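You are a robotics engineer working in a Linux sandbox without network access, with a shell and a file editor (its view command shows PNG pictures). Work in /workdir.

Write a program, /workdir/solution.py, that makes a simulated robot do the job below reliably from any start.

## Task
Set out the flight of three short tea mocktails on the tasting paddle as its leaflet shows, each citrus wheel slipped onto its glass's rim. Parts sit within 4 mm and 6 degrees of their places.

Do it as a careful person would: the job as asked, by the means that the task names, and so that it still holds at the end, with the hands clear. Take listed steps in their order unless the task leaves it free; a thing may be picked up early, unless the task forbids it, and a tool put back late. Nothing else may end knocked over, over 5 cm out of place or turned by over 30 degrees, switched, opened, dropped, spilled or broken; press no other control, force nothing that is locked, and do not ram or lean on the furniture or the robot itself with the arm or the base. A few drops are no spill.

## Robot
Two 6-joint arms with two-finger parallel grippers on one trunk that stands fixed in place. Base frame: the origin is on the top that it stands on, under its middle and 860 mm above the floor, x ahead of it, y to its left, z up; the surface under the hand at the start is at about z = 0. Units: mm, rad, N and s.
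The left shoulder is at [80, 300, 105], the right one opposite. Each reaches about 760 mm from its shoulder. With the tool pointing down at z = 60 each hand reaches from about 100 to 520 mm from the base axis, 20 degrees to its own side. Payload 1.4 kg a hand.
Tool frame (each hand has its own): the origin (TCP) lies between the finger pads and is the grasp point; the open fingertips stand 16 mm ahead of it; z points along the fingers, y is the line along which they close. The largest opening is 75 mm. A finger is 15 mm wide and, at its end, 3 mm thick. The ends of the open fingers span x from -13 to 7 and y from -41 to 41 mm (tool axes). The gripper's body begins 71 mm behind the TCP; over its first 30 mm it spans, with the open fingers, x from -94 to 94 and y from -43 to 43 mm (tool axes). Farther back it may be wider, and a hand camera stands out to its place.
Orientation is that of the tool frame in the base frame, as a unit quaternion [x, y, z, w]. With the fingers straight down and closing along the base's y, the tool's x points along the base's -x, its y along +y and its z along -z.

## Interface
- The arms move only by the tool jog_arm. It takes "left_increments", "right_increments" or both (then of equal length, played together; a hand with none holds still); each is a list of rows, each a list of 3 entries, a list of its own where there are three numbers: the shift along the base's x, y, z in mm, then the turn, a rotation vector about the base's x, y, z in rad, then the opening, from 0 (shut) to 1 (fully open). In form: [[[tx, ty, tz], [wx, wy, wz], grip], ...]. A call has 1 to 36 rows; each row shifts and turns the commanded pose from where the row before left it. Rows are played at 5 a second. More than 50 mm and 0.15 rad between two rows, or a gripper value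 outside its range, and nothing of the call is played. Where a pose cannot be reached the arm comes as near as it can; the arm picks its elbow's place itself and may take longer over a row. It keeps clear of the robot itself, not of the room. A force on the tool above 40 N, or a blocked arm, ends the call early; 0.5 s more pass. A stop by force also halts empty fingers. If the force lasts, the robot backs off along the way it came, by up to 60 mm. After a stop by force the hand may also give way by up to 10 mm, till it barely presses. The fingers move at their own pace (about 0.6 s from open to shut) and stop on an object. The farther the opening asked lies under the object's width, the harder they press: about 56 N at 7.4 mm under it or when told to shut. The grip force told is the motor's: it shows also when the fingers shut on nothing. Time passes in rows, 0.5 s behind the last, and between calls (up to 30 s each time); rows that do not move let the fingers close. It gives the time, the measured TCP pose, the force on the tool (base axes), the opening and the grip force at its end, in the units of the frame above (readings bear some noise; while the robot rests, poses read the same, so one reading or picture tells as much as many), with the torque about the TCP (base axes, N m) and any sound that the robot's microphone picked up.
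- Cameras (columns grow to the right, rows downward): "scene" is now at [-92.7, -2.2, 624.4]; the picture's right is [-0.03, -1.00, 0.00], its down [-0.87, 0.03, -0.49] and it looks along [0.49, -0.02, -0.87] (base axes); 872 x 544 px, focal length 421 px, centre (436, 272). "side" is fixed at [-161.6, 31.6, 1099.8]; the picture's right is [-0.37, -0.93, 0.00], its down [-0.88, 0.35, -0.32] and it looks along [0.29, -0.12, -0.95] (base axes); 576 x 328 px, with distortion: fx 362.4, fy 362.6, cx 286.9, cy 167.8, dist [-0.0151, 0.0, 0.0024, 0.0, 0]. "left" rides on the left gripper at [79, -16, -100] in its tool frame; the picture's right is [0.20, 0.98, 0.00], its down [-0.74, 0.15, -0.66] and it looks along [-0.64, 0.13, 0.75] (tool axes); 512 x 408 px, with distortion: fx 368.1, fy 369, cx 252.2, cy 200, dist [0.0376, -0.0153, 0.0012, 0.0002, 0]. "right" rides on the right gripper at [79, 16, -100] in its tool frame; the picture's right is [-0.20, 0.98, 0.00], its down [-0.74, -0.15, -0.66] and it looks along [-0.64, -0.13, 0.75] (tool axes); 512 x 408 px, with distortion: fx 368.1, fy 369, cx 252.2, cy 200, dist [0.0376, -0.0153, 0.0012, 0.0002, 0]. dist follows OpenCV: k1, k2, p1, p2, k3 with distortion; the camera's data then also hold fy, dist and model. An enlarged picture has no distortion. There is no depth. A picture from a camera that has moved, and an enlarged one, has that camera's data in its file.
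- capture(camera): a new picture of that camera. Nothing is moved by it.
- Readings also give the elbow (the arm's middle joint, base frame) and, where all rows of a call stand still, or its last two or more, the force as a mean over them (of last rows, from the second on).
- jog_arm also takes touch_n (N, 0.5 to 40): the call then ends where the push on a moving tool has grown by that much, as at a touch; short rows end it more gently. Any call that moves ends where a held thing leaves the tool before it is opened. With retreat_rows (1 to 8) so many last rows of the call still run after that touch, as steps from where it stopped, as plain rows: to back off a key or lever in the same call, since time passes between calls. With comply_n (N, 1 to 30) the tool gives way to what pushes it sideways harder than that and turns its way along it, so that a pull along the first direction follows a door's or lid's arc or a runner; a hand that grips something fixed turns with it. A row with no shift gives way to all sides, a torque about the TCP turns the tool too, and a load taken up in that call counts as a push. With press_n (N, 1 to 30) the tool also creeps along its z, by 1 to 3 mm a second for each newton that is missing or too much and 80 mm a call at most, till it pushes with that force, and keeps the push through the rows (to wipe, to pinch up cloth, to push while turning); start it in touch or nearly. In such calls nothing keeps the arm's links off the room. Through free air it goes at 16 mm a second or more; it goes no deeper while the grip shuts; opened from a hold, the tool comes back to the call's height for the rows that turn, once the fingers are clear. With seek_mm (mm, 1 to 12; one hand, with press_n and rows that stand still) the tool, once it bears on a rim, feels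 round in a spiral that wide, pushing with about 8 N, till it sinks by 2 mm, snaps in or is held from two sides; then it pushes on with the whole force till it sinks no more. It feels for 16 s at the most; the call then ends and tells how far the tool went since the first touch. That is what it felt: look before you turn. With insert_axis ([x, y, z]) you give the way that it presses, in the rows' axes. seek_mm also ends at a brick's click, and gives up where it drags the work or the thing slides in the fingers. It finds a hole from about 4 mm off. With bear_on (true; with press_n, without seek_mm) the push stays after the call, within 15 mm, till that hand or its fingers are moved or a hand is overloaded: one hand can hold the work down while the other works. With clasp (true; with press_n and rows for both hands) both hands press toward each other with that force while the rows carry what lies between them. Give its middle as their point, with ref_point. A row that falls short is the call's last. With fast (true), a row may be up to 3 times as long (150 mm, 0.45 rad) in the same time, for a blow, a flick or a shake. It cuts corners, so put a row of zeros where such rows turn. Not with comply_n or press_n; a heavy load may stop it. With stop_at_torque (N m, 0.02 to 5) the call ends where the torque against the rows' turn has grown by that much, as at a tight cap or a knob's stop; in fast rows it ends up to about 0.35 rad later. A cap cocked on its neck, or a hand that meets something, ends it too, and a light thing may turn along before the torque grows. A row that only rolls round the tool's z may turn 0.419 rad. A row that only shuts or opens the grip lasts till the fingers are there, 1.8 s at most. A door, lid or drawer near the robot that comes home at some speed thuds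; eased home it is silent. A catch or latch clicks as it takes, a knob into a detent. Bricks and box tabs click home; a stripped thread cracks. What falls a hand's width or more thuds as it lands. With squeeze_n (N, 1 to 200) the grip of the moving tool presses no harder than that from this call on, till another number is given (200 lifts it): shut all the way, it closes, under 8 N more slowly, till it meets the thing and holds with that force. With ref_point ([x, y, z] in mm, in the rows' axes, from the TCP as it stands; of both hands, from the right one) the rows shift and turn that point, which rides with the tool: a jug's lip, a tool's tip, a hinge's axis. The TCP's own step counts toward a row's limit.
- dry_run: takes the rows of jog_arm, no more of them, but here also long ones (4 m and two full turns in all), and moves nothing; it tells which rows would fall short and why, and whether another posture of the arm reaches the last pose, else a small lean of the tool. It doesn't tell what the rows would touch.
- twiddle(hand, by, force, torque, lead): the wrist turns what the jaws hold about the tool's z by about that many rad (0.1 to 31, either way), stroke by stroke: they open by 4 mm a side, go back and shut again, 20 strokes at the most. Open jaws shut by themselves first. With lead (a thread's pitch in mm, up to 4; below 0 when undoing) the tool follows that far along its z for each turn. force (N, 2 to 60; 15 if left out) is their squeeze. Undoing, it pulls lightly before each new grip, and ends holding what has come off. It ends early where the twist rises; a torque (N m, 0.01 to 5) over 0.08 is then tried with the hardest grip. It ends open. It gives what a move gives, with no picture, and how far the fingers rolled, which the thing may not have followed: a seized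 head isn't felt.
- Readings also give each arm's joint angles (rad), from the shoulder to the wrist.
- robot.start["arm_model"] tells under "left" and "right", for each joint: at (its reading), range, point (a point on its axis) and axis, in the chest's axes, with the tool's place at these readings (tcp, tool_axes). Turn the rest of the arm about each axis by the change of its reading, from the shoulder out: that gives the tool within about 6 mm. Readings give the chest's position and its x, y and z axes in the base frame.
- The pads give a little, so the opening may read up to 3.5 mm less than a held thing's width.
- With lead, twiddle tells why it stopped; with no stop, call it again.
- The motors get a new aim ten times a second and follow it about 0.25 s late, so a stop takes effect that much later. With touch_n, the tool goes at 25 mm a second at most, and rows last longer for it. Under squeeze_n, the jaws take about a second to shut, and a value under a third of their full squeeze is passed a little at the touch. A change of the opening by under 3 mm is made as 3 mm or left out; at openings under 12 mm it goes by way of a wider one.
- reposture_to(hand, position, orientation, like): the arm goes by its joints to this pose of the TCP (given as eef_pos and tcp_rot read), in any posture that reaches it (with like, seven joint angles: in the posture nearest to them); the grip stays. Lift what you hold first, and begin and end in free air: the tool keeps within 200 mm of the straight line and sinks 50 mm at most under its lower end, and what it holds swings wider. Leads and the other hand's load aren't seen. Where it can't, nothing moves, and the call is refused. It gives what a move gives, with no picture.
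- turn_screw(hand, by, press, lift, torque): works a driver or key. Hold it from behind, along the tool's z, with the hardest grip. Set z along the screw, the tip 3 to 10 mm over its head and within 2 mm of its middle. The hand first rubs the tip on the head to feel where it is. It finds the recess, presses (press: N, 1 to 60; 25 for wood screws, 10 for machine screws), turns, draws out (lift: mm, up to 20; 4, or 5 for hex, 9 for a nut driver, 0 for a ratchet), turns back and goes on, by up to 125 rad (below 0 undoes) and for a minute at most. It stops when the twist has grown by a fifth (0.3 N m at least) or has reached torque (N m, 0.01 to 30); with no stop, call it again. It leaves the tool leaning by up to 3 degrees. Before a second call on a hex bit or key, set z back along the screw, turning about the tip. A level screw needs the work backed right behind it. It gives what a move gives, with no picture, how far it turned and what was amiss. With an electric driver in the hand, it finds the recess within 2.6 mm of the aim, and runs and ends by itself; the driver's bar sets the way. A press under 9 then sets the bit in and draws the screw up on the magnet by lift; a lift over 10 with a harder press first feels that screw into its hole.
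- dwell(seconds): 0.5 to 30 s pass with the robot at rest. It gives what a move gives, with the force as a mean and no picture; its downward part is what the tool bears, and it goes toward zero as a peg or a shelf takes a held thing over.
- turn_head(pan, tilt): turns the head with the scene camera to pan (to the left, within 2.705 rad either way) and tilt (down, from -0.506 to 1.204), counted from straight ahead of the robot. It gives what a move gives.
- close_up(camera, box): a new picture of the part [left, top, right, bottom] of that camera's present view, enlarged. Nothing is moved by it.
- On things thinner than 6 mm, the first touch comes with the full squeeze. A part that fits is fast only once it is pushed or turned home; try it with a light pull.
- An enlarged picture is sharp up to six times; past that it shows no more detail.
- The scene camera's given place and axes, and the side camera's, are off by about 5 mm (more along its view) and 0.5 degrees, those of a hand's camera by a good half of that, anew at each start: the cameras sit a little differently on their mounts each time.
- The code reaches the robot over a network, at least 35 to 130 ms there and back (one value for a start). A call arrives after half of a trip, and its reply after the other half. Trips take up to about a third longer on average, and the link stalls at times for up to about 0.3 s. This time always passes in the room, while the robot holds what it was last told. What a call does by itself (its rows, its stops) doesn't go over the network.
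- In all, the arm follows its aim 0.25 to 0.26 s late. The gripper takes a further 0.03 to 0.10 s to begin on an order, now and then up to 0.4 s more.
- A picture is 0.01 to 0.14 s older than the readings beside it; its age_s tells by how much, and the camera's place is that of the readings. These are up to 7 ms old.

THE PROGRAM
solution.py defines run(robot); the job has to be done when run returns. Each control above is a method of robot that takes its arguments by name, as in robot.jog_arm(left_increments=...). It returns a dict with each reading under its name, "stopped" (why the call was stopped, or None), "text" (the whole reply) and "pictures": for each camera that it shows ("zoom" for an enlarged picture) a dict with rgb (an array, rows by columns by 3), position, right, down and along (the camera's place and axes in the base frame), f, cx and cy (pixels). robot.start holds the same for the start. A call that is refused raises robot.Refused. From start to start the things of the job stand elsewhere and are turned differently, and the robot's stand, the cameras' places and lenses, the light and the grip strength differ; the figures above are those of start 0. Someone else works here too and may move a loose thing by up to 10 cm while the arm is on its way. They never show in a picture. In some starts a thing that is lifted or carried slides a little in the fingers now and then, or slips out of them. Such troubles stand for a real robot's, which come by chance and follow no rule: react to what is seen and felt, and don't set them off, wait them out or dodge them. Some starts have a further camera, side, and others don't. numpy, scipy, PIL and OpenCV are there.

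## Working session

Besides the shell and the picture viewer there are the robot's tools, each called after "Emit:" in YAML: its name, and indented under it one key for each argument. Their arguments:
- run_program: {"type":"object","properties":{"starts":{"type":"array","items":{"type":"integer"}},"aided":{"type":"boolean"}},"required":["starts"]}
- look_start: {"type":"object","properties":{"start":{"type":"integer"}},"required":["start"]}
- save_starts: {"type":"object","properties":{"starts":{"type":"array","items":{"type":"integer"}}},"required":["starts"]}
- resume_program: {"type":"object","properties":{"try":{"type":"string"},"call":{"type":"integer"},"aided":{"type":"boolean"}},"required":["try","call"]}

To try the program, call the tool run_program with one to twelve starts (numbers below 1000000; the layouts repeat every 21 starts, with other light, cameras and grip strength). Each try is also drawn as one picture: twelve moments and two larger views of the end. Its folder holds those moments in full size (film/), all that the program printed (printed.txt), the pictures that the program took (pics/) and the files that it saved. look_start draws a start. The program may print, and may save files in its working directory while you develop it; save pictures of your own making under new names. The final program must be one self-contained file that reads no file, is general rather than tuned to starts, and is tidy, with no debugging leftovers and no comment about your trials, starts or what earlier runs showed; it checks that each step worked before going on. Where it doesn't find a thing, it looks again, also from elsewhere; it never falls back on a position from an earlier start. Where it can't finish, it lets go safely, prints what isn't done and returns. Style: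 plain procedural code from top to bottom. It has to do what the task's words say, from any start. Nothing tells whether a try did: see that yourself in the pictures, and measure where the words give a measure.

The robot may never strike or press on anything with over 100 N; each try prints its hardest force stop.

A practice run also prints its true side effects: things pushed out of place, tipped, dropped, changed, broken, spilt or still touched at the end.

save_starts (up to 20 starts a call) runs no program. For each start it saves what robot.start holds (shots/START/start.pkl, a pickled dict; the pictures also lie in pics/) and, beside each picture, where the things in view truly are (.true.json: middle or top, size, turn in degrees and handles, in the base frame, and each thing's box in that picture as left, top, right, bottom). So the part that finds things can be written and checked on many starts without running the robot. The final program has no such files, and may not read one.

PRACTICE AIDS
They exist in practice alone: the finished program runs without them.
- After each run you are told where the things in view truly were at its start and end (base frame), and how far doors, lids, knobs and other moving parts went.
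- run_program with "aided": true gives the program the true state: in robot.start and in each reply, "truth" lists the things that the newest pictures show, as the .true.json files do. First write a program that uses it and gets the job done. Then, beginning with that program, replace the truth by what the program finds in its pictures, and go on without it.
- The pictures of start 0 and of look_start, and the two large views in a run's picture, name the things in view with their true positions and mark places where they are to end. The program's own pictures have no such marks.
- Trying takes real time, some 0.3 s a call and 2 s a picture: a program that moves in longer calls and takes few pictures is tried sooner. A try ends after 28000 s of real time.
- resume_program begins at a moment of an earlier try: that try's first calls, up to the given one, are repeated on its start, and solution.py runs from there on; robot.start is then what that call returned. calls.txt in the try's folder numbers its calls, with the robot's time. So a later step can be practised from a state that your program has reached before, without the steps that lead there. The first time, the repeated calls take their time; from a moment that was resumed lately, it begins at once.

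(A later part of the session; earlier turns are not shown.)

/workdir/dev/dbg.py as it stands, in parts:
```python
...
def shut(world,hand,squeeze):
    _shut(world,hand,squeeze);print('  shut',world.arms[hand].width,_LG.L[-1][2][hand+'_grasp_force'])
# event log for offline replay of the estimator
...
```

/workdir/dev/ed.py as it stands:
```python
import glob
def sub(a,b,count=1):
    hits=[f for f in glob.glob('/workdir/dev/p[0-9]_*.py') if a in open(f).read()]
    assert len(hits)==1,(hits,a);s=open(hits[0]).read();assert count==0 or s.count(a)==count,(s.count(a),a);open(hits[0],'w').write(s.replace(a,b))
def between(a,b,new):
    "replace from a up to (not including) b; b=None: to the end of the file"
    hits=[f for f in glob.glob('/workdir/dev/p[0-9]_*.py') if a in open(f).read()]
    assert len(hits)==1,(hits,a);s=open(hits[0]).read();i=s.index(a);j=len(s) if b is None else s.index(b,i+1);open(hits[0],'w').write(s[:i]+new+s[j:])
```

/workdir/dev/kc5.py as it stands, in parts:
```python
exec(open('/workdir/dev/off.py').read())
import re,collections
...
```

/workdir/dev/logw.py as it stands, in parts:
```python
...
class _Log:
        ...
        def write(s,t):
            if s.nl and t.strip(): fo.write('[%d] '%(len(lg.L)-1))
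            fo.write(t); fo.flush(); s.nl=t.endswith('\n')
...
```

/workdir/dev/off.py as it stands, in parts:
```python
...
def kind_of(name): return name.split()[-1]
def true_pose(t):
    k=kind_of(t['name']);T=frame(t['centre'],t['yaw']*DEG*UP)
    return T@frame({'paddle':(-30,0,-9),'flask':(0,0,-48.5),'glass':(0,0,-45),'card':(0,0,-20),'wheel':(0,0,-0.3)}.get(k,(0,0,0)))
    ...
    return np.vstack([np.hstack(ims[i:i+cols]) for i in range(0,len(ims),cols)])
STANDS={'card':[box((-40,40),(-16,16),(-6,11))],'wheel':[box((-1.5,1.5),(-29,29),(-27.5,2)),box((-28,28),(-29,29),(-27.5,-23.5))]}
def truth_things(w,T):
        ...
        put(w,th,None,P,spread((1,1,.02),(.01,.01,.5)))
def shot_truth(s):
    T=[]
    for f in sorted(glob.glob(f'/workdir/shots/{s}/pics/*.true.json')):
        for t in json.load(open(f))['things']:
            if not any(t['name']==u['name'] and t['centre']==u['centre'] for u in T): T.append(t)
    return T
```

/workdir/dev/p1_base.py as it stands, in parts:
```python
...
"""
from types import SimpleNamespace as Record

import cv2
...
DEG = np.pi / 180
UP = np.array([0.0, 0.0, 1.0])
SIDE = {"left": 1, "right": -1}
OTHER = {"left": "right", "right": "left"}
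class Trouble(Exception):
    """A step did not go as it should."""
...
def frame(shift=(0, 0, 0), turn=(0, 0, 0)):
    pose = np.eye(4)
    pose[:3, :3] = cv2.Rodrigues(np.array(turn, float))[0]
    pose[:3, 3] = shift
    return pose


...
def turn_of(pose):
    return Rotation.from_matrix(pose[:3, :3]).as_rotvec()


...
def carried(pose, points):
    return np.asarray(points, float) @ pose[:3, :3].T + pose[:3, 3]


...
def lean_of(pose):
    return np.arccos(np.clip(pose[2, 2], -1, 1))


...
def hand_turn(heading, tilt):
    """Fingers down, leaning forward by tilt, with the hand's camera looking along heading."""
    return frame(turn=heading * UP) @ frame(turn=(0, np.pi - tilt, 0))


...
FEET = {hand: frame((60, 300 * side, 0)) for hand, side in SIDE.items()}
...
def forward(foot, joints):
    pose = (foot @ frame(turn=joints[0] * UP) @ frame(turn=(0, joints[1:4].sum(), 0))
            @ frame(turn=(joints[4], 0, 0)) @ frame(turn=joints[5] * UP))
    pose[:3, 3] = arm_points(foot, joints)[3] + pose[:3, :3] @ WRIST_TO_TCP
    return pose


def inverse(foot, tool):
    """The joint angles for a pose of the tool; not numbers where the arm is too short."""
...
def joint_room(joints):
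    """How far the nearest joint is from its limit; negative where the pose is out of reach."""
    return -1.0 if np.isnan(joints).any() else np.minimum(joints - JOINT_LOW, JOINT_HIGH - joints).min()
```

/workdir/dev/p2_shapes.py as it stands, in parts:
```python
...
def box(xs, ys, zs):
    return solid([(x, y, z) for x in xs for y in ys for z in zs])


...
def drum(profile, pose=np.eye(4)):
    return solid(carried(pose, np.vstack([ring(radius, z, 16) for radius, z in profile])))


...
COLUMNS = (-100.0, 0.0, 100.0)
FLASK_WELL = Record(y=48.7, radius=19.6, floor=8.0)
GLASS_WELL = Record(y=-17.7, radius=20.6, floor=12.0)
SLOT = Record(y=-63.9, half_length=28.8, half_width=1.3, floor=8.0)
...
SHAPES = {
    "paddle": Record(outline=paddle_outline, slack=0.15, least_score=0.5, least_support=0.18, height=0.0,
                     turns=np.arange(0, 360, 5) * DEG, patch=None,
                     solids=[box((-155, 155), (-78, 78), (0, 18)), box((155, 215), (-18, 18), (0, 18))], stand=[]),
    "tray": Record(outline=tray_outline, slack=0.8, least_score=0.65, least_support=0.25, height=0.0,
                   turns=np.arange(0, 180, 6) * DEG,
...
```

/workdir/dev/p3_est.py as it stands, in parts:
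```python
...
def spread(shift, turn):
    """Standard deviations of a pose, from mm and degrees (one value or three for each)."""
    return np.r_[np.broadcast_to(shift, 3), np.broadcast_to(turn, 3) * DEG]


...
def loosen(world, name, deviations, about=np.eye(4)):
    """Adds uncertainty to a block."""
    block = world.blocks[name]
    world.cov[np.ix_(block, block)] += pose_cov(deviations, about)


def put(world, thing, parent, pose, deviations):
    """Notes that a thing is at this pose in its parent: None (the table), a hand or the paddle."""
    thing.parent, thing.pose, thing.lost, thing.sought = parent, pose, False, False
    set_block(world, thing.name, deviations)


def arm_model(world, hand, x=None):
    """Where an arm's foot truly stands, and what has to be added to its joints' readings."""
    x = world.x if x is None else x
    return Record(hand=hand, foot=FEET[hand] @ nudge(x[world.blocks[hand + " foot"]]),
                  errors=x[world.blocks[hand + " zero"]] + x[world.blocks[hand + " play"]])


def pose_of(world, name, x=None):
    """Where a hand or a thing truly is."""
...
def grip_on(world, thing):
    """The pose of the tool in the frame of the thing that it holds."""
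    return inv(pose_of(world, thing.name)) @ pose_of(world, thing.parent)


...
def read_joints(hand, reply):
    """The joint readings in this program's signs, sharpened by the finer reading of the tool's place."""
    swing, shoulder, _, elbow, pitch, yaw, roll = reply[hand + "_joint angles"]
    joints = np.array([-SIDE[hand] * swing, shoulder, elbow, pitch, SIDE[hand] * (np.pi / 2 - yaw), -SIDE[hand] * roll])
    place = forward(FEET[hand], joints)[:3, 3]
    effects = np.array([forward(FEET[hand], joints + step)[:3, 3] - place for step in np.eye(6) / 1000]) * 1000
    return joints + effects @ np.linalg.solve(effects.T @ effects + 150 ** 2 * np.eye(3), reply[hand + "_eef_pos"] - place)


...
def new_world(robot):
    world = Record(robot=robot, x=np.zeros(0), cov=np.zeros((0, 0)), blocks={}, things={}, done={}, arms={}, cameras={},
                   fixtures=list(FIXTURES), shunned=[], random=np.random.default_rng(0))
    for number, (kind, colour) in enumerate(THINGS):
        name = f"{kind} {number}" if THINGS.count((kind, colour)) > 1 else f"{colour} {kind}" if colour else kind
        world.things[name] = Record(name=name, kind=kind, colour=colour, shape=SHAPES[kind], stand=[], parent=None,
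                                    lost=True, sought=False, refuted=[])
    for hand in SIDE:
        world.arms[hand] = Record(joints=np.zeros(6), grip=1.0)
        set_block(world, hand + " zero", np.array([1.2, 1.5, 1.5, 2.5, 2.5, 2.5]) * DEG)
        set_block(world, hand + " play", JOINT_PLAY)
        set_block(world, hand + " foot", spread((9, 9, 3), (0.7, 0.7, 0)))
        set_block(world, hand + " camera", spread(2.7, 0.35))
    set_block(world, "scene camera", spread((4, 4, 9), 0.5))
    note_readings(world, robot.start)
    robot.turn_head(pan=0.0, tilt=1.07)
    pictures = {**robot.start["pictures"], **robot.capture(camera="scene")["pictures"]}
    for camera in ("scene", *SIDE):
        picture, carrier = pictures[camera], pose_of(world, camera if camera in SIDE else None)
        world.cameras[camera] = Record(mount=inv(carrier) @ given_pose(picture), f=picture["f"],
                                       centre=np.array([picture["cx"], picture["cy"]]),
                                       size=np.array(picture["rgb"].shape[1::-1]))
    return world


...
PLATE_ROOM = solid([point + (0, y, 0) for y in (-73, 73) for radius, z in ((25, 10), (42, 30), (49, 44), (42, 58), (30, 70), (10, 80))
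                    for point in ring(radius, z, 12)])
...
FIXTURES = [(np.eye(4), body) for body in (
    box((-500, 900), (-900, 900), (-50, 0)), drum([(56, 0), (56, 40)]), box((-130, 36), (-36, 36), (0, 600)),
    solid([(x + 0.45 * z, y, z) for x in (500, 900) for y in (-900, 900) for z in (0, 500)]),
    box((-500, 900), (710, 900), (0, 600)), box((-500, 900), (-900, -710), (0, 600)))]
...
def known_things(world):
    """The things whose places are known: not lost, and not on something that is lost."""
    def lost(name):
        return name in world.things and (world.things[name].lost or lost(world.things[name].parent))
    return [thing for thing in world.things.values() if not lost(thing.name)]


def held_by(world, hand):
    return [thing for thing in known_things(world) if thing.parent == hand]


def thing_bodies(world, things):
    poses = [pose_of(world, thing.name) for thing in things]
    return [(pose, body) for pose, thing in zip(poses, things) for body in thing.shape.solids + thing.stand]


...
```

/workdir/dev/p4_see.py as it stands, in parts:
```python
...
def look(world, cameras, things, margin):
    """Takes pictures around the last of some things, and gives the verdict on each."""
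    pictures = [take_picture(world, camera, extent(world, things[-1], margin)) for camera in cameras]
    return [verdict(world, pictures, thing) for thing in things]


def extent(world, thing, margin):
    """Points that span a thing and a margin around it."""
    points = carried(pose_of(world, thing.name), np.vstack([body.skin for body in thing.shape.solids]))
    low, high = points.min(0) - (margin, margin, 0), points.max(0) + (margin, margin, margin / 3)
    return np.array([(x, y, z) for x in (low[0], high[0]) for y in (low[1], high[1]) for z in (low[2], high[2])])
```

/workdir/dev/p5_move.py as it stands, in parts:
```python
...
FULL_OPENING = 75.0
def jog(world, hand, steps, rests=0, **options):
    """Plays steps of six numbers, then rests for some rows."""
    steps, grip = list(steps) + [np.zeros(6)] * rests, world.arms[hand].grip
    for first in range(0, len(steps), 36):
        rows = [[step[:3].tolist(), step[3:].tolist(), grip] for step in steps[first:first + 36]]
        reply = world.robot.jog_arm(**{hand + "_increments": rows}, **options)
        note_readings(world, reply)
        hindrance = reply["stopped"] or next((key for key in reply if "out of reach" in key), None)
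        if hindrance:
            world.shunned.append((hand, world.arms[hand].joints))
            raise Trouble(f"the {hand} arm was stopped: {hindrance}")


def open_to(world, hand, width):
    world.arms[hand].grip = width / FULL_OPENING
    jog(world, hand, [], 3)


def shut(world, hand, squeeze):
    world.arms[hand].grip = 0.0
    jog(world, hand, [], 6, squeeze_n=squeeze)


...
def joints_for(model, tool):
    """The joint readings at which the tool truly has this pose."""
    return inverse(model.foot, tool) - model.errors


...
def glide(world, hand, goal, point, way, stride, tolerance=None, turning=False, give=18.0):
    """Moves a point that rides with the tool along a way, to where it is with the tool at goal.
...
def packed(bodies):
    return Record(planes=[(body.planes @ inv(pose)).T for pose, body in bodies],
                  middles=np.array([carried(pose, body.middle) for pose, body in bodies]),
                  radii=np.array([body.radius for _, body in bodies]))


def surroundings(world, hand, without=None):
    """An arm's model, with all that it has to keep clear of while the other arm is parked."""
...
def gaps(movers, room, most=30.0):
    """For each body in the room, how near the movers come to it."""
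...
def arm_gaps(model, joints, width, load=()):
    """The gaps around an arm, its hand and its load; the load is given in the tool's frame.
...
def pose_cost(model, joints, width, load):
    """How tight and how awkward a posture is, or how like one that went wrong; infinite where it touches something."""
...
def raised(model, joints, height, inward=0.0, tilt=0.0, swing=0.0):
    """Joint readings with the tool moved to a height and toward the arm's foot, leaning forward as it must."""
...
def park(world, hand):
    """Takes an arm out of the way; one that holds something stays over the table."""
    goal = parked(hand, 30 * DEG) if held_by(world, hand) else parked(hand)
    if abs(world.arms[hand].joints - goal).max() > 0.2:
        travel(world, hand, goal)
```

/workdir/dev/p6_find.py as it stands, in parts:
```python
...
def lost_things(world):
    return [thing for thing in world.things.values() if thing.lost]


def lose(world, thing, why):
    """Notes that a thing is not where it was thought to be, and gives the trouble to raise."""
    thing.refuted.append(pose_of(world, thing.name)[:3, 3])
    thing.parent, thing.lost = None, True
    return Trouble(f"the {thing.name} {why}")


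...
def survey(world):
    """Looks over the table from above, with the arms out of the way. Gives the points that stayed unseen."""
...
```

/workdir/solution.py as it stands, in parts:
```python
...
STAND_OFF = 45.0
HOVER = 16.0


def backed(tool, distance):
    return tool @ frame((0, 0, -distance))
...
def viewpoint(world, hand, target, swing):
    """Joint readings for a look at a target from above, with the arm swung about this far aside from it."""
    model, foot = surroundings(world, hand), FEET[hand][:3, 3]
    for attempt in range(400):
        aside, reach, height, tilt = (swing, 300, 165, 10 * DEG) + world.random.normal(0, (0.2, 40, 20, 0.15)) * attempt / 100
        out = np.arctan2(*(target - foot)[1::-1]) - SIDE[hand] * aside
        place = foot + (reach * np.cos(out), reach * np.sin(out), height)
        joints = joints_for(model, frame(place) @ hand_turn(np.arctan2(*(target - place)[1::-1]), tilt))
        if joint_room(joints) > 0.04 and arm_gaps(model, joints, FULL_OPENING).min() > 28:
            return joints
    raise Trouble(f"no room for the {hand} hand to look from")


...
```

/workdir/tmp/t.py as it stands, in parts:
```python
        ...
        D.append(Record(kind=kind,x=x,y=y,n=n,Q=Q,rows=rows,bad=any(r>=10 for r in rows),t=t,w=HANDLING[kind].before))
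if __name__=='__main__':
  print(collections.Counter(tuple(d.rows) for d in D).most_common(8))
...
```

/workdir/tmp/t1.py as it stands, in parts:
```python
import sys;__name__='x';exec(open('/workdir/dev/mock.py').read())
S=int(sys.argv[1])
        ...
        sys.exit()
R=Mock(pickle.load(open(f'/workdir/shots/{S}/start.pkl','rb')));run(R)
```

```bash
cd /workdir; cat > dev/p7_job.py <<'EOF'
# ---------------------------------------------------------------- grasps

def tip_grip(x, z, tilt):
    """A grip with the middle of the fingertips at this point of a flat thing."""
    return frame((x, 0, z)) @ hand_turn(0, tilt * DEG) @ frame((0, 0, -15))


def tilted(tilts, leans):
    return [turn @ frame(turn=(0, -tilt * DEG, 0)) @ frame(turn=(lean * DEG, 0, 0))
            for lean in leans for turn in ANY_TURN for tilt in tilts]


ANY_TURN = [frame(turn=heading * DEG * UP) for heading in range(0, 360, 15)]
HALF_TURNS = [np.eye(4), frame(turn=np.pi * UP)]
TILTS = (-15, 0, 10, 20, 27, 34, 41, 48)

# For each kind of part: the tool's poses on it; the turns that leave it the same; the poses, with their
# costs, in which it may be let go at its place; its width and the fingers' openings before the grasp and
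# after it; the squeeze; how far it is lifted from its stand and lowered into its place; its axis that counts.
HANDLING = {
    "flask": Record(grips=[frame(44 * UP) @ hand_turn(0, tilt * DEG) for tilt in TILTS],
                    turns=ANY_TURN, settings=[(turn, 0) for turn in ANY_TURN],
                    width=38, before=58, after=52, squeeze=30, lift=14, entry=10, axis=2),
    "glass": Record(grips=[frame(86 * UP) @ hand_turn(0, tilt * DEG) for tilt in TILTS],
                    turns=ANY_TURN, settings=[(turn, 0) for turn in ANY_TURN],
                    width=58, before=75, after=72, squeeze=20, lift=12, entry=6, axis=2),
    "ball": Record(grips=[hand_turn(0, 0) @ frame((1, 0, -8))], turns=tilted((10, -5, 25, 40, -20, -35), (0, -12, 12)),
                   settings=[(frame(rise * UP) @ turn, 0.5 * rise) for turn in tilted((-10, 5, 15, 22, 30, 40), [0])
                             for rise in (0, 4, 8)],
                   width=30, before=44, after=35, squeeze=12, lift=15, entry=25, axis=None),
    "wheel": Record(grips=[tip_grip(tilt / 12, 8 + abs(tilt) / 12, tilt) for tilt in (-10, 0, 10, 20, 30, 40)],
                    turns=HALF_TURNS, settings=[(turn, 0) for turn in HALF_TURNS],
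                    width=6, before=26, after=20, squeeze=5, lift=30, entry=17, axis=1),
    "card": Record(grips=[turn @ tip_grip(x, 32, tilt) for turn in HALF_TURNS for x in (-22, -19, -10) for tilt in TILTS[2:7]],
                   turns=[np.eye(4)],
                   settings=[(frame((0, -0.4, 0), (lean * DEG, 0, 0)) @ turn, 0.6 * (lean - 1) ** 2 + 30 * flipped)
                             for flipped, turn in enumerate(HALF_TURNS) for lean in (1, 2, 3)],
                   width=2, before=20, after=7, squeeze=15, lift=18, entry=10, axis=1),
}
STAND_OFF = 45.0
HOVER = 16.0


def backed(tool, distance):
    return tool @ frame((0, 0, -distance))


def chain_cost(model, stages, limit):
    """The summed cost of some poses, each with its opening and load; given up once it passes limit."""
    postures, total = [], 0.0
    for tool, _, _ in stages:
        postures.append(joints_for(model, tool))
        if joint_room(postures[-1]) < 0.025:
            return np.inf
    for joints, (_, width, load) in zip(postures, stages):
        total += pose_cost(model, joints, width, load)
        if total >= limit:
            return np.inf
    return total


def best_taking(model, thing, source, grip):
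    """The cheapest turn of a grip about a thing at source."""
    how, best = HANDLING[thing.kind], Record(cost=np.inf)
    for turn in how.turns:
        tool = source @ turn @ grip
        stages = [(tool, how.before, ()), (backed(tool, STAND_OFF / 2), how.before, ()),
                  (backed(tool, STAND_OFF), how.before, ()), (frame(how.lift * UP) @ tool, how.width, ())]
        cost = chain_cost(model, stages, best.cost)
        if cost < best.cost:
            best = Record(cost=cost, hand=model.hand, turn=turn, grip=grip)
    return best


def best_setting(model, thing, target, grip):
    """The cheapest way to let go of a thing at target, with the tool at grip on it."""
    how, best = HANDLING[thing.kind], Record(cost=np.inf)
    load = [(inv(grip), body) for body in thing.shape.solids]
    for setting, extra in how.settings:
        tool = target @ setting @ grip
        stages = [(tool, how.after, ()), (backed(tool, 15), how.after, ()), (backed(tool, 30), how.after, ()),
                  (target @ frame((how.entry + HOVER) * UP) @ setting @ grip, how.width, load)]
        cost = extra + chain_cost(model, stages, best.cost - extra)
        if cost < best.cost:
            best = Record(cost=cost, setting=setting)
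    return best


def best_carry(world, thing, source, target):
    """The hand and the grip that suit both the taking at source and the letting go at target."""
    best = Record(cost=np.inf)
    for hand in SIDE:
        model = surroundings(world, hand, thing)
        for grip in HANDLING[thing.kind].grips:
            taking = best_taking(model, thing, source, grip)
            if taking.cost < best.cost:
                taking.cost += best_setting(model, thing, target, grip).cost
                best = taking if taking.cost < best.cost else best
    return best


def place_of(world, kind, column):
    """What a part goes on, the part's pose on that, and how far over this pose it is let go."""
    if kind == "ball":
        return Record(on=world.done["glass", column], pose=frame(27 * UP), drop=51.0)
    if kind == "wheel":
        return Record(on=world.done["glass", column], pose=frame((27, 0, 86.4), (0, 13 * DEG, 0)), drop=WHEEL_DROP[column])
    hollow = {"flask": FLASK_WELL, "glass": GLASS_WELL, "card": SLOT}[kind]
    return Record(on="paddle", pose=frame((COLUMNS[column], hollow.y, hollow.floor)), drop=0.0)


def target_of(world, place):
    return pose_of(world, place.on) @ place.pose @ frame(place.drop * UP)


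def stopover(world, thing, place):
    """A free place on the table by way of which a thing can get to a place that no single carry reaches."""
    room = surroundings(world, "left", thing).room
    for x, y in world.random.uniform((120, -250), (400, 250), (0 if thing.shape.stand else 40, 2)):
        pose = frame((x, y, thing.shape.height))
        free = gaps([(pose @ frame(40 * UP), body) for body in thing.shape.solids[:1]] + [(pose, CLEARING)], room).min() > 0
        if free and best_carry(world, thing, pose, target_of(world, place)).cost < np.inf:
            plan = best_carry(world, thing, pose_of(world, thing.name), pose)
            if plan.cost < np.inf:
                return Record(on=None, pose=pose, drop=0.0), plan
    raise Trouble(f"no way is found to bring the {thing.name} to its place")


EOF
cat > dev/p8_run.py <<'EOF'
# ---------------------------------------------------------------- taking and setting down

SLIP = spread((1.2, 0.3, 1.2), (0.6, 2.5, 0.8))
FINGERTIP = (0, 0, 15)


def differ(pose, other, shift, turn):
    """Whether two poses are more than so many mm or degrees apart."""
    change = inv(pose) @ other
    return norm(change[:3, 3]) > shift or norm(turn_of(change)) > turn * DEG


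def shift_hand(world, hand, way, distance, **options):
    glide(world, hand, frame(distance * way) @ pose_of(world, hand), FINGERTIP, way, 5.0, **options)


def still_held(world, thing):
    """Whether a thing is in the fingers: by their opening, or by sight where it is too thin for that."""
    hand, width = thing.parent, HANDLING[thing.kind].width
    jog(world, hand, [], 4)
    loosen(world, thing.name, SLIP, grip_on(world, thing))
    seen = look(world, [hand], [thing], 15)[0]
    if width > 4:
        return world.arms[hand].width > 0.4 * width
    tip = carried(grip_on(world, thing), FINGERTIP)
    return bool(seen or look(world, ["scene"], [thing], 30)[0]) and gaps([(np.eye(4), box(*np.c_[tip - 1, tip + 1]))],
                packed([(np.eye(4), thing.shape.solids[0])])).min() < 2


def check_neighbours(world, hand, thing):
    """Makes sure that a thing, and all that stands near it on the table, is still where it was."""
    middle = pose_of(world, thing.name)[:3, 3]
    near = [other for other in known_things(world) if other.parent is None and other is not thing
            and norm(pose_of(world, other.name)[:3, 3] - middle) < 170 + other.shape.solids[0].radius
            and all(norm(pose_of(world, other.name)[:3, 3] - place) > 12 for place in other.refuted)]
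    for other, seen in zip(near + [thing], look(world, [hand, "scene"], near + [thing], 140)):
        if seen is False:
            raise lose(world, other, "is not where it was")


def take(world, thing, plan):
    how, hand, source = HANDLING[thing.kind], plan.hand, pose_of(world, thing.name)

    def grasp(distance):
        return backed(pose_of(world, thing.name) @ plan.turn @ plan.grip, distance)

    def check_unmoved():
        if differ(source, pose_of(world, thing.name), 8, 8):
            raise Trouble(f"the {thing.name} has been shifted")

    park(world, OTHER[hand])
    open_to(world, hand, how.before)
    model = arm_model(world, hand)
    travel(world, hand, raised(model, joints_for(model, grasp(STAND_OFF)), 145, 15))
    loosen(world, thing.name, spread((1.5, 1.5, 0), (0, 0, 1)))
    check_neighbours(world, hand, thing)
    check_unmoved()
    travel(world, hand, joints_for(arm_model(world, hand), grasp(STAND_OFF)))
    for distance, tolerance in ((20, 1.2), (0, None)):
        if look(world, [hand], [thing], 30)[0] is False:
            world.shunned.append((hand, world.arms[hand].joints))
            raise lose(world, thing, "is not where it was")
        check_unmoved()
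        if glide(world, hand, grasp(distance), FINGERTIP, grasp(0)[:3, 2], 5.0, tolerance, turning=distance > 0)[0] > 4:
            world.shunned.append((hand, world.arms[hand].joints))
            raise Trouble(f"the fingers were held up on their way to the {thing.name}")
    shut(world, hand, how.squeeze)
    if not -4 < world.arms[hand].width - how.width < 3:
        open_to(world, hand, how.before)
        raise lose(world, thing, "was not gripped")
    if thing.parent is None:
        thing.home = Record(on=None, pose=pose_of(world, thing.name), drop=0.0)
    world.fixtures += [(pose_of(world, thing.name), body) for body in thing.stand]
    thing.stand = []
    put(world, thing, hand, inv(plan.grip), spread(0.1, 0.1))
    shift_hand(world, hand, UP, how.lift)
    if not still_held(world, thing):
        shift_hand(world, hand, -UP, how.lift, give=4.5)
        open_to(world, hand, how.before)
        raise lose(world, thing, "did not come up with the fingers")


def marks_of(world, place):
    return [world.things[name] for name in dict.fromkeys(("paddle", place.on)) if name and place.on]


def set_down(world, thing, place):
    """Lines a held thing up over a place by sight, lowers it and lets it go."""
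    how, hand, marks, planned = HANDLING[thing.kind], thing.parent, marks_of(world, place), grip_on(world, thing)
    plan = best_setting(surroundings(world, hand), thing, target_of(world, place), planned)
    if plan.cost == np.inf:
        if place.on:
            set_down(world, thing, thing.home)
        raise Trouble(f"the {thing.name} could not be set down as it was held")

    def above(rise):
        return target_of(world, place) @ frame(rise * UP) @ plan.setting @ grip_on(world, thing)

    def offset():
        return (inv(target_of(world, place)) @ pose_of(world, thing.name))[:3, 3] - plan.setting[:3, 3]

    def lower(rise, **options):
        glide(world, hand, above(rise), inv(grip_on(world, thing))[:3, 3], -target_of(world, place)[:3, 2], 2.0, **options)

    park(world, OTHER[hand])
    travel(world, hand, joints_for(arm_model(world, hand), above(how.entry + HOVER)))
    loosen(world, thing.name, SLIP, grip_on(world, thing))
    for attempt in range(6):
        verdicts = look(world, [hand, "scene"], marks + [thing], 70)
        if marks and verdicts[0] is False:
            raise lose(world, marks[0], "is not where it was")
        if differ(planned, grip_on(world, thing), 7, 8) or verdicts[-1] is False and not still_held(world, thing):
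            raise Trouble(f"the {thing.name} has slid in the fingers")
        askew = differ(above(offset()[2]), pose_of(world, hand), np.inf, 2)
        if attempt and norm(offset()[:2]) < 0.8 + 0.1 * attempt:
            break
        lower(how.entry + 5, tolerance=0.6, turning=askew or not attempt)
    lower(0, give=4.5)
    if not place.drop:
        loosen(world, thing.name, SLIP, grip_on(world, thing))
        look(world, [hand, "scene"], marks + [thing], 70)
        if offset()[2] > 3 and place.on:
            raise Trouble(f"the {thing.name} did not go in")
    open_to(world, hand, how.after)
    put(world, thing, place.on, place.pose @ frame(turn=turn_of(plan.setting)), spread(1.5, 3))
    thing.lost = place.on is None
    shift_hand(world, hand, -pose_of(world, hand)[:3, 2], 30)


def sits_right(world, thing, place, cameras):
    """Whether a thing that was let go sits on its place; where it isn't seen there, the table is searched for it."""
    things, axis = marks_of(world, place) + [thing], HANDLING[thing.kind].axis
    if not look(world, cameras, things, 70)[-1]:
        for hand in SIDE:
            park(world, hand)
        if not look(world, ["scene"], things, 40)[-1]:
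            thing.parent, thing.lost = None, True
            survey(world)
            if thing.lost:
                print(f"The {thing.name} cannot be made out on its place, nor anywhere else.")
                put(world, thing, place.on, place.pose, spread(1.5, 3))
    off = inv(pose_of(world, place.on) @ place.pose) @ pose_of(world, thing.name)
    if axis is None:
        return norm(off[:3, 3]) < 15
    return norm(off[:3, 3]) < 3.8 and abs(off[axis, axis]) > np.cos(5.7 * DEG)


def withdraw(world, hand):
    """Gets a hand out of touch after a trouble: upward with what it still holds, else back along its fingers."""
    for thing in held_by(world, hand):
        if not still_held(world, thing):
            print(f"The {thing.name} has slipped out of the fingers.")
            thing.parent, thing.lost = None, True
    if pose_of(world, hand)[2, 3] < 140:
        shift_hand(world, hand, UP if held_by(world, hand) else -pose_of(world, hand)[:3, 2], 30)


# ---------------------------------------------------------------- the job

# The leaflet's steps; the colours run from the paddle's far end to its handle.
STEPS = [("flask", ("red", "yellow", "green")), ("glass", (None,) * 3), ("ball", ("white",) * 3),
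         ("wheel", ("orange", "lemon", "lime")), ("card", ("red", "yellow", "green"))]


def viewpoint(world, hand, target, swing):
    """Joint readings for a look at a target from above, with the arm swung about this far aside from it."""
    model, foot = surroundings(world, hand), FEET[hand][:3, 3]
    for attempt in range(400):
        aside, reach, height, tilt = (swing, 300, 165, 10 * DEG) + world.random.normal(0, (0.2, 40, 20, 0.15)) * attempt / 100
        out = np.arctan2(*(target - foot)[1::-1]) - SIDE[hand] * aside
        place = foot + (reach * np.cos(out), reach * np.sin(out), max(height, 145))
        joints = joints_for(model, frame(place) @ hand_turn(np.arctan2(*(target - place)[1::-1]), tilt))
        if joint_room(joints) > 0.04 and arm_gaps(model, joints, FULL_OPENING).min() > 28:
            return joints
    raise Trouble(f"no room for the {hand} hand to look from")


def calibrate(world, hand):
    """Learns an arm's errors by looking at the paddle from several sides."""
    paddle, seen = world.things["paddle"], 0
    park(world, OTHER[hand])
    for swing in (0, 0.3, -0.75):
        travel(world, hand, viewpoint(world, hand, pose_of(world, "paddle")[:3, 3], swing))
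        picture = take_picture(world, hand)
        observe_fingers(world, picture)
        if observe(world, take_picture(world, "scene", extent(world, paddle, 20)), paddle) is False:
            raise lose(world, paddle, "is not where it was")
        seen += bool(observe(world, picture, paddle, shifty=False))
    if seen < 2:
        raise Trouble(f"the {hand} hand's camera did not make out the paddle")
    world.arms[hand].known = True


def get_bearings(world):
    """Looks for whatever is newly lost, and gets to know the arms once the paddle is found."""
    newly_lost = any(not thing.sought for thing in lost_things(world))
    unseen = survey(world) if newly_lost else None
    for hand in SIDE:
        if not (world.arms[hand].known or world.things["paddle"].lost):
            calibrate(world, hand)
    if newly_lost:
        search(world, unseen)


def next_carry(world, kind, colours):
    """The part to go on with, its column, the place to bring it to, and how to take it."""
    waiting = [thing for thing in known_things(world) if thing.kind == kind and thing.name not in world.done.values()]
    choices = {thing.column: [thing] for thing in waiting if thing.parent is not None}
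    choices = choices or {column: [thing for thing in waiting if thing.colour == colours[column]]
                          for column in range(3) if (kind, column) not in world.done}
    if world.things["paddle"].lost or not any(choices.values()):
        for thing in lost_things(world):
            thing.sought = False
        raise Trouble("not found: " + ", ".join(thing.name for thing in lost_things(world)))
    middle = np.mean([pose_of(world, thing.name)[:3, 3] for thing in waiting], 0)
    places = {column: place_of(world, kind, column) for column in choices if choices[column]}
    for column in sorted(places, key=lambda column: -norm(target_of(world, places[column])[:3, 3] - middle)):
        if choices[column][0].parent in SIDE:
            return choices[column][0], column, places[column], None
        plans = [best_carry(world, thing, pose_of(world, thing.name), target_of(world, places[column])) for thing in choices[column]]
        best = np.argmin([plan.cost for plan in plans])
        if plans[best].cost < np.inf:
            return choices[column][best], column, places[column], plans[best]
    column = world.random.choice(list(places))
    thing = choices[column][world.random.integers(len(choices[column]))]
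    return thing, column, *stopover(world, thing, places[column])


def set_out(world, kind, colours):
    """One step of the leaflet: brings the three parts of a kind to their places, trying again after any trouble."""
    for _ in range(16):
        if all((kind, column) in world.done for column in range(3)):
            return
        try:
            get_bearings(world)
            thing, thing.column, place, plan = next_carry(world, kind, colours)
            if plan:
                take(world, thing, plan)
            hand = thing.parent
            set_down(world, thing, place)
            if place.on and sits_right(world, thing, place, [hand, "scene"]):
                world.done[kind, thing.column] = thing.name
                if kind in ("flask", "glass"):
                    put(world, thing, place.on, place.pose, spread((0.4, 0.4, 0.1), 0.1))
            elif place.on:
                print(f"The {thing.name} does not sit right; setting it again.")
        except Trouble as trouble:
            print(f"Trying again: {trouble}.")
            for hand in SIDE:
                with suppress(Trouble):
                    withdraw(world, hand)
    if not all((kind, column) in world.done for column in range(3)):
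        raise Trouble(f"too many tries for the {kind} step")


def inspect(world):
    """Looks at every part once more with the hands clear, and strikes off those that no longer sit right."""
    for hand in SIDE:
        park(world, hand)
    places = {key: place_of(world, *key) for key in world.done}
    for key, place in places.items():
        if not sits_right(world, world.things[world.done[key]], place, ["scene"]):
            del world.done[key]


def clear_hands(world):
    """Puts back what is still held, else lowers it till it stands, and parks the arms."""
    for hand in SIDE:
        for thing in held_by(world, hand):
            with suppress(Trouble):
                set_down(world, thing, thing.home)
        for thing in held_by(world, hand):
            with suppress(Trouble):
                shift_hand(world, hand, -UP, 200, give=5.0)
            with suppress(Trouble):
                thing.parent, thing.lost = None, True
                open_to(world, hand, HANDLING[thing.kind].before)
                withdraw(world, hand)
        with suppress(Trouble):
            park(world, hand)


def run(robot):
    world = new_world(robot)
    try:
        for _ in range(2):
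            if len(world.done) < 3 * len(STEPS):
                for kind, colours in STEPS:
                    set_out(world, kind, colours)
                inspect(world)
    except Trouble as trouble:
        print(f"Giving up: {trouble}.")
    clear_hands(world)
    missing = [f"{kind} {column + 1}" for kind, _ in STEPS for column in range(3) if (kind, column) not in world.done]
    print("Not done, counted from the paddle's far end: " + ", ".join(missing) if missing else "The flight is set out.")
EOF
cat > tmp/edit2.py <<'EOF'
from ed import *
sub('from types import SimpleNamespace as Record\n','from contextlib import suppress\nfrom types import SimpleNamespace as Record\n')
sub('Record(joints=np.zeros(6), grip=1.0)','Record(joints=np.zeros(6), grip=1.0, known=False)')
sub('HOVER = 16.0\n','HOVER = 16.0\nWHEEL_DROP = (4.0, 8.0, 12.0)\nCLEARING = drum([(55, 2), (55, 30)])\n')
sub('''        free = gaps([(pose @ frame(40 * UP), body) for body in thing.shape.solids[:1]] + [(pose, CLEARING)], room).min() > 0
''','''        free = gaps([(frame((x, y, 0)), CLEARING)], room).min() > 0
''')
sub('''    tip = carried(grip_on(world, thing), FINGERTIP)
    return bool(seen or look(world, ["scene"], [thing], 30)[0]) and gaps([(np.eye(4), box(*np.c_[tip - 1, tip + 1]))],
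                packed([(np.eye(4), thing.shape.solids[0])])).min() < 2
''','''    seen = seen or look(world, ["scene"], [thing], 30)[0]
    return seen and (thing.shape.solids[0].planes @ np.r_[carried(grip_on(world, thing), FINGERTIP), 1]).max() < 3
''')
EOF
PYTHONPATH=dev python3 tmp/edit2.py
cat > tmp/e.py <<'EOF'
s=open('/workdir/dev/off.py').read()
i=s.index("STANDS={");j=s.index("def shot_truth")
s=s[:i]+'''class Replayer:
    "stands in for the robot in new_world"
    def __init__(s,start,scene=None): s.start=start;s.scene=scene or start
    def turn_head(s,**k): pass
    def capture(s,**k): return s.scene
def truth_pose(t):
    P=true_pose(t);return frame(P[:3,3]) if kind_of(t['name']) in('glass','ball','flask') else P
def match_truth(w,T):
    "name of the program's thing -> truth entry"
    out={};left=[t for t in T if kind_of(t['name']) in SHAPES]
    for th in w.things.values():
        c=[t for t in left if kind_of(t['name'])==th.kind and (th.kind not in('flask','wheel','card') or t['name'].startswith(th.colour))]
        if c: out[th.name]=c[0];left=[t for t in left if t is not c[0]]
    return out
'''+s[j:]
open('/workdir/dev/off.py','w').write(s)
EOF
python3 tmp/e.py
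cat > dev/mock.py <<'EOF'
"mock.py [-m] starts...: kinematic dry run of the whole job (no vision), to test the planner. -m: things displaced by up to 10 cm"
exec(open('/workdir/dev/off.py').read())
import traceback
class Mock(Replayer):
    def __init__(s,start):
        s.start=s.scene=start;s.q={h:read_joints(h,start) for h in SIDE};s.cmd={h:forward(FEET[h],s.q[h]) for h in SIDE};s.w={h:75. for h in SIDE};s.rows=0;s.calls=0;s.hold=0
    def reply(s):
        r={'stopped':None}
        for h in SIDE:
            a,b,c,d,e,f=s.q[h];sg=SIDE[h]
            r[h+'_joint angles']=[-sg*a,b,0,c,d,np.pi/2-sg*e,-sg*f];r[h+'_eef_pos']=s.cmd[h][:3,3].copy();r[h+'_width']=s.w[h];r[h+'_grasp_force']=10
        return r
    def jog_arm(s,**k):
        s.calls+=1
        for h in SIDE:
            for t,w,g in k.get(h+'_increments',[]):
                assert norm(t)<50 and norm(w)<.15
                s.cmd[h]=frame(s.cmd[h][:3,3]+t,w)@frame(turn=turn_of(s.cmd[h]));s.q[h]=inverse(FEET[h],s.cmd[h]);s.w[h]=75*g if g else s.hold-1;s.rows+=1
                if joint_room(s.q[h])<-0.003: out.append('LIMIT%.2f'%joint_room(s.q[h]))
        return s.reply()
def find(w,pics,th):
    th.stand=th.shape.stand
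    if hasattr(th,'pose'): put(w,th,None,th.pose,spread(.1,.1));return
    t=match_truth(w,shot_truth(S)).get(th.name)
    if t is None:
        if th.kind=='ball': put(w,th,None,frame((100,430,15)),spread(.1,.1))
        return
    P=truth_pose(t)
    if MOVE and th.kind in('flask','glass','ball'):
        T=shot_truth(S);others=[b for o in known_things(w) for b in thing_bodies(w,[o])]+[(truth_pose(u),b) for u in T if u is not t and u['centre']!=t['centre'] and kind_of(u['name']) in SHAPES for b in SHAPES[kind_of(u['name'])].solids+SHAPES[kind_of(u['name'])].stand]+FIXTURES[1:]+[(f,PLATE_ROOM) for f in FEET.values()]
        if RNG.random()<.4:
          for _ in range(30):
            a=RNG.uniform(0,7);Q=frame(RNG.uniform(50,100)*np.array([np.cos(a),np.sin(a),0]))@P
            if gaps([(Q,b) for b in th.shape.solids],packed(others)).min()>15 and Q[0,3]>30: P=Q;break
    put(w,th,None,P,spread(.1,.1))
def take_picture(*a): return None
def observe(*a,**k): return True
def observe_fingers(*a): return True
def search(w,u):
    for t in lost_things(w): t.sought=True
_take=take;_travel=travel;_nw=new_world;_bs=best_setting;_sd=set_down;out=[]
def new_world(r):
    global W;W=_nw(r);return W
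def take(w,t,plan):
    w.robot.hold=HANDLING[t.kind].width;out.append('%s%d%s%d/%.0f'%(t.kind[0],t.column,plan.hand[0].upper(),round(np.arccos(-(plan.turn @ plan.grip)[2, 2]) / DEG),plan.cost));return _take(w,t,plan)
def set_down(w,t,p):
    _sd(w,t,p)
    if p.on is None: out.append('RELAY')
    elif t.kind=='card': out[-1]+='l%.0f'%(lean_of(t.pose)/DEG)+'F'*int(t.pose[0,0]<0)
def travel(w,h,g):
    global LAST;LAST=(h,g);t=time.time();r=_travel(w,h,g)
    if time.time()-t>4: out.append('(%.0fs)'%(time.time()-t))
    return r
_print=print
def print(*a):
    if 'is set out' not in a[0]: out.append('{%s}'%a[0])
if __name__=='__main__':
  MOVE='-m' in sys.argv
  for S in [int(a) for a in sys.argv[1:] if a[0]!='-']:
    RNG=np.random.default_rng(S);S%=21
    out.clear();t0=time.time();R=Mock(pickle.load(open(f'/workdir/shots/{S}/start.pkl','rb')))
    try: run(R)
    except Exception as e:
        out.append('!! '+traceback.format_exc()[-700:])
    _print(S,' '.join(out)[:900],'%.0fs'%(time.time()-t0),R.calls,flush=True)
EOF
export OMP_NUM_THREADS=1 OPENBLAS_NUM_THREADS=1; (timeout 500 python3 dev/mock.py 0 1 2 3 4 > tmp/m1.txt 2>&1 &  timeout 500 python3 dev/mock.py 6 14 5 7 8 > tmp/m2.txt 2>&1; wait); cat tmp/m1.txt tmp/m2.txt
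```

```text
0 f0L0/1 (5s) f1R10/0 f2R10/0 g2L20/1 g1L10/1 g0L10/0 b2L5/20 b1L5/20 b0L5/20 w0R10/6 w1R0/3 w2R0/3 c0L41/9l2 c2R41/9l2 c1R27/13l3 75s 658
1 f0R10/0 f1R10/0 f2R10/0 g2R0/1 (19s) g1L20/1 g0L10/0 b2R5/20 b1L5/20 b0L10/20 w0R0/5 w1R0/3 w2R10/3 c2R41/11l2 c0L41/8l2 c1R27/13l3 83s 662
2 f0R15/2 f1R10/0 f2R15/1 g2L20/1 g1L10/0 g0L10/0 b2R5/20 b1L5/20 b0L10/20 w0R10/5 w1R0/3 w2R0/3 c0L41/9l2 c1R27/13l3 c2R41/8l2 75s 660
3 f0R10/0 f1R10/0 f2R10/0 g2R10/1 g1L20/1 g0L10/0 b2R5/20 b1L5/20 b0L10/20 w0R0/5 w1R10/3 w2R10/3 c0L41/8l2 c2R41/10l2 c1R27/13l3 75s 659
4 f0L10/0 f1R27/1 f2R10/0 g2L10/0 g1L10/0 g0L10/0 b2L5/20 b1L5/20 b0L5/20 w0R30/7 w1R10/3 w2R0/2 c2L20/15l3 c0L41/10l2 c1R27/13l3 66s 656
6 f0L20/1 f1R10/0 f2R10/0 g2R10/0 g1L10/0 g0L10/0 b2L5/20 b1L35/23 b0L35/23 w0R10/6 w1R0/3 w2R0/3 c0L41/9l2 c2R41/9l2 c1R27/13l3 67s 659
14 f2R10/0 f1R10/0 f0R10/0 g0L41/3 g1L27/1 g2L10/0 b0R5/20 b1R40/22 b2L20/20 w1R20/3 w0R10/6 {Trying again: no way is found to bring the lime wheel to its place.} {Trying again: no way is found to bring the lime wheel to its place.} {Trying again: no way is found to bring the lime wheel to its place.} {Trying again: no way is found to bring the lime wheel to its place.} {Trying again: no way is found to bring the lime wheel to its place.} {Trying again: no way is found to bring the lime wheel to its place.} {Trying again: no way is found to bring the lime wheel to its place.} {Trying again: no way is found to bring the lime wheel to its place.} {Trying again: no way is found to bring the lime wheel to its place.} {Trying again: no way is found to bring the lime wheel to its place.} {Trying again: no way is found to bring the lime wheel to its place.} {Trying again: no way is found to bring  48s 487
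5 f0R15/5 f1R10/0 f2R10/0 g2L10/0 g1L10/0 g0L0/1 b2L5/20 b1L5/20 b0L37/24 w0R10/5 w1R0/3 w2R0/2 c0L41/9l2 c2R41/9l2 c1R27/13 (4s)l3 68s 657
7 f1R20/0 f2R10/0 f0R15/1 RELAY f0L10/0 g2L10/0 g1L10/1 g0L10/0 b2L5/20 b0L5/20 b1R5/20 w0R20/6 w1R10/3 w2R0/2 c2L20/14l3 c0L41/9l2 c1R27/12l3 81s 701
8 f0R10/0 f1R10/0 f2R10/0 g2L34/2 g1L20/1 g0L10/0 b2R5/20 b1L5/20 b0L35/21 w0R0/5 w1R0/3 w2R10/3 c0R20/14l3 c1R27/13l3 c2R41/9l2 68s 656
```

```bash
cd /workdir; export OMP_NUM_THREADS=1 OPENBLAS_NUM_THREADS=1; cat > tmp/t.py <<'EOF'
exec(open('/workdir/dev/off.py').read())
for s in range(20):
    T=shot_truth(s)
    p=[t for t in T if 'paddle' in t['name']][0]
    print(s,'paddle',true_pose(p)[:2,3].round(),p['yaw'],' '.join('%s%s/%d'%(t['name'][:2],np.array(t['centre'][:2]).astype(int),t['yaw']) for t in T if 'wheel' in t['name']),' '.join('%s%s/%d'%(t['name'][:1],np.array(t['centre'][:2]).astype(int),t['yaw']) for t in T if 'card' in t['name']))
EOF
python3 tmp/t.py; ls shots/14/pics
```

```text
0 paddle [333.  21.] -92.0 or[ 335 -280]/-88 le[ 219 -285]/-88 li[ 277 -283]/-88 r[460  15]/-90 y[459 -61]/-90 g[460  91]/-90
1 paddle [336. -99.] -90.0 or[ 352 -373]/-64 le[ 247 -423]/-64 li[ 299 -398]/-64 r[462 -79]/-89 y[ 463 -155]/-89 g[461  -3]/-89
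2 paddle [305.  11.] -88.0 or[ 403 -278]/-100 le[ 289 -257]/-100 li[ 346 -267]/-100 r[443 -37]/-95 y[ 437 -112]/-95 g[450  39]/-95
3 paddle [317. -80.] -86.0 or[ 351 -373]/-91 le[ 235 -370]/-91 li[ 293 -371]/-91 r[ 446 -101]/-90 y[ 447 -177]/-90 g[446 -25]/-90
4 paddle [327. 124.] -94.0 or[ 376 -222]/-112 le[ 269 -178]/-112 li[ 323 -200]/-112 r[452 151]/-91 y[451  75]/-91 g[454 227]/-91
5 paddle [265.  67.] -93.0 or[ 400 -206]/-90 le[ 284 -206]/-90 li[ 342 -206]/-90 r[438  31]/-77 y[456 -43]/-77 g[421 105]/-77
6 paddle [330.  15.] -95.0 or[ 360 -272]/-89 le[ 244 -274]/-89 li[ 302 -273]/-89 r[469 -44]/-90 y[ 468 -120]/-90 g[469  32]/-90
7 paddle [306.  75.] -94.0 or[ 405 -224]/-95 le[ 290 -213]/-95 li[ 347 -218]/-95 r[452 104]/-93 y[448  28]/-93 g[456 180]/-93
8 paddle [332. -81.] -91.0 or[ 389 -399]/-83 le[ 274 -414]/-83 li[ 331 -407]/-83 r[ 456 -163]/-91 y[ 454 -239]/-91 g[458 -87]/-91
9 paddle [276. -82.] -97.0 or[ 383 -352]/-87 le[ 267 -358]/-87 li[ 325 -355]/-87 r[431 -23]/-88 y[434 -99]/-88 g[429  53]/-88
10 paddle [305. -80.] -90.0 or[ 412 -360]/-87 le[ 297 -366]/-87 li[ 354 -363]/-87 r[ 424 -110]/-94 y[ 419 -185]/-94 g[429 -34]/-94
11 paddle [315. 105.] -89.0 or[ 371 -181]/-87 le[ 255 -187]/-87 li[ 313 -184]/-87 r[435  69]/-91 y[435  -7]/-91 g[436 145]/-91
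12 paddle [303.   6.] -88.0 or[ 345 -264]/-90 le[ 229 -265]/-90 li[ 287 -264]/-90 r[434  23]/-93 y[430 -53]/-93 g[438  99]/-93
13 paddle [300. -25.] -93.0 or[ 353 -292]/-91 le[ 237 -290]/-91 li[ 295 -291]/-91 r[437 -33]/-86 y[ 442 -109]/-86 g[431  43]/-86
14 paddle [ 284. -134.] 81.0 or[ 296 -363]/-83 le[ 181 -377]/-83 li[ 238 -370]/-83 r[447 -54]/-85 y[ 453 -130]/-85 g[440  22]/-85
15 paddle [300. 108.] -87.0 or[ 346 -198]/-91 le[ 230 -197]/-91 li[ 288 -197]/-91 r[444  91]/-91 y[442  15]/-91 g[445 167]/-91
16 paddle [323. -76.] -93.0 or[ 461 -373]/-90 le[ 345 -373]/-90 li[ 403 -373]/-90 r[ 449 -125]/-89 y[ 451 -201]/-89 g[447 -49]/-89
17 paddle [288.   5.] -88.0 or[ 374 -289]/-94 le[ 258 -281]/-94 li[ 316 -285]/-94 r[459 -18]/-90 y[459 -94]/-90 g[459  58]/-90
18 paddle [322. 104.] -94.0 or[ 314 -183]/-84 le[ 198 -195]/-84 li[ 256 -189]/-84 r[458 124]/-85 y[464  48]/-85 g[451 200]/-85
19 paddle [316. 118.] -91.0 or[ 324 -146]/-82 le[ 209 -162]/-82 li[ 266 -154]/-82 r[454 163]/-101 y[440  89]/-101 g[469 238]/-101
000_left.json
000_left.png
000_left.true.json
000_right.json
000_right.png
000_right.true.json
000_scene.json
000_scene.png
000_scene.true.json
000_side.json
000_side.png
000_side.true.json
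```

View /workdir/shots/14/pics/000_scene.png

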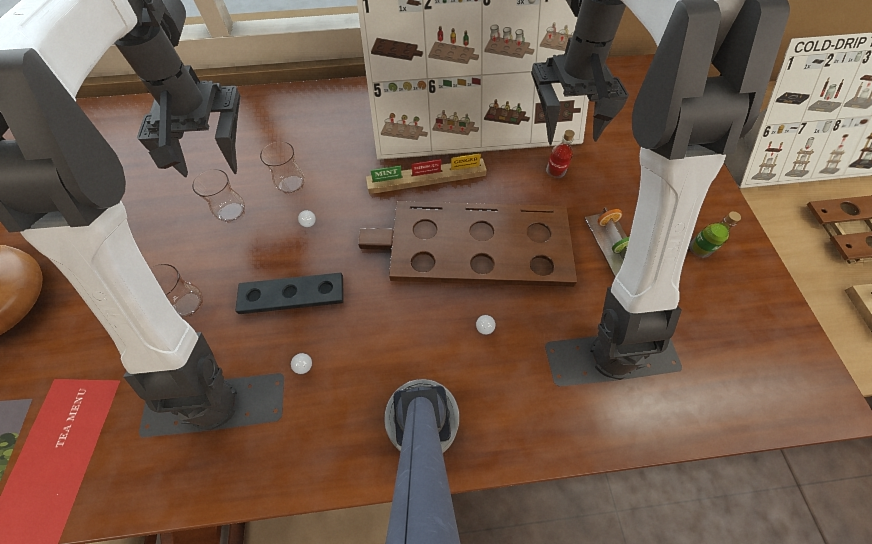

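```bash
cd /workdir; export OMP_NUM_THREADS=1 OPENBLAS_NUM_THREADS=1; cat > dev/w0.py <<'EOF'
exec(open('/workdir/dev/mock.py').read().split("if __name__")[0])
print=_print
MOVE=False
def staged(s,kinds):
    "world of a start with these kinds already set out"
    global S;S=s
    w=new_world(Mock(pickle.load(open(f'/workdir/shots/{S}/start.pkl','rb'))))
    for t in lost_things(w): find(w,None,t)
    for kind,cols in STEPS:
        if kind not in kinds: continue
        for c in range(3):
            t=[t for t in w.things.values() if t.kind==kind and t.colour==cols[c] and t.name not in w.done.values()][0]
            p=place_of(w,kind,c);put(w,t,p.on,p.pose,spread(.1,.1));w.done[kind,c]=t.name;t.stand=[]
    return w
EOF
cat > tmp/t.py <<'EOF'
exec(open('/workdir/dev/w0.py').read())
w=staged(14,('flask','glass','ball'))
for name,c in (('orange wheel',0),('lemon wheel',1),('lime wheel',2)):
  t=w.things[name];tg=target_of(w,place_of(w,'wheel',c));print(name,tg[:3,3])
  for h in SIDE:
    m=surroundings(w,h,t)
    print(h,[(tilt,round(best_taking(m,t,pose_of(w,t.name),g).cost,1),round(best_setting(m,t,tg,g).cost,1)) for tilt in (-40,-30,-20,-10,0,10,20,30,40,50) for g in [tip_grip(tilt / 12, 8 + abs(tilt) / 12, tilt)]])
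EOF
python3 tmp/t.py | sed 's/np.float64//g'
```

```text
orange wheel [ 290.51 -207.61  102.3 ]
left [(-40, inf, inf), (-30, inf, inf), (-20, inf, inf), (-10, inf, inf), (0, inf, inf), (10, inf, inf), (20, inf, inf), (30, inf, (5.3)), (40, inf, inf), (50, inf, inf)]
right [(-40, inf, (4.5)), (-30, (1.9), (4.1)), (-20, (1.4), (4.2)), (-10, (1.2), (5.7)), (0, (1.4), inf), (10, (1.6), (3.9)), (20, (8.8), (3.3)), (30, inf, (3.4)), (40, inf, (4.0)), (50, inf, (5.0))]
lemon wheel [ 306.29 -107.95  106.19]
left [(-40, inf, inf), (-30, inf, inf), (-20, inf, inf), (-10, inf, inf), (0, inf, inf), (10, inf, inf), (20, inf, (2.5)), (30, inf, (3.4)), (40, inf, (4.6)), (50, inf, (6.2))]
right [(-40, inf, inf), (-30, (1.9), inf), (-20, (1.2), inf), (-10, (1.1), inf), (0, (1.2), inf), (10, (1.2), inf), (20, (1.7), (1.6)), (30, (3.0), (1.7)), (40, (6.5), (2.1)), (50, inf, (2.8))]
lime wheel [322.08  -8.3  110.09]
left [(-40, inf, (6.3)), (-30, inf, (4.8)), (-20, inf, (4.4)), (-10, inf, inf), (0, inf, (1.6)), (10, inf, (1.2)), (20, inf, (1.8)), (30, inf, (2.7)), (40, inf, (3.9)), (50, inf, (5.4))]
right [(-40, inf, inf), (-30, (2.0), inf), (-20, (1.4), inf), (-10, (1.3), inf), (0, (1.5), inf), (10, (1.6), inf), (20, (9.2), inf), (30, inf, (0.7)), (40, inf, (1.1)), (50, inf, (1.8))]
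```

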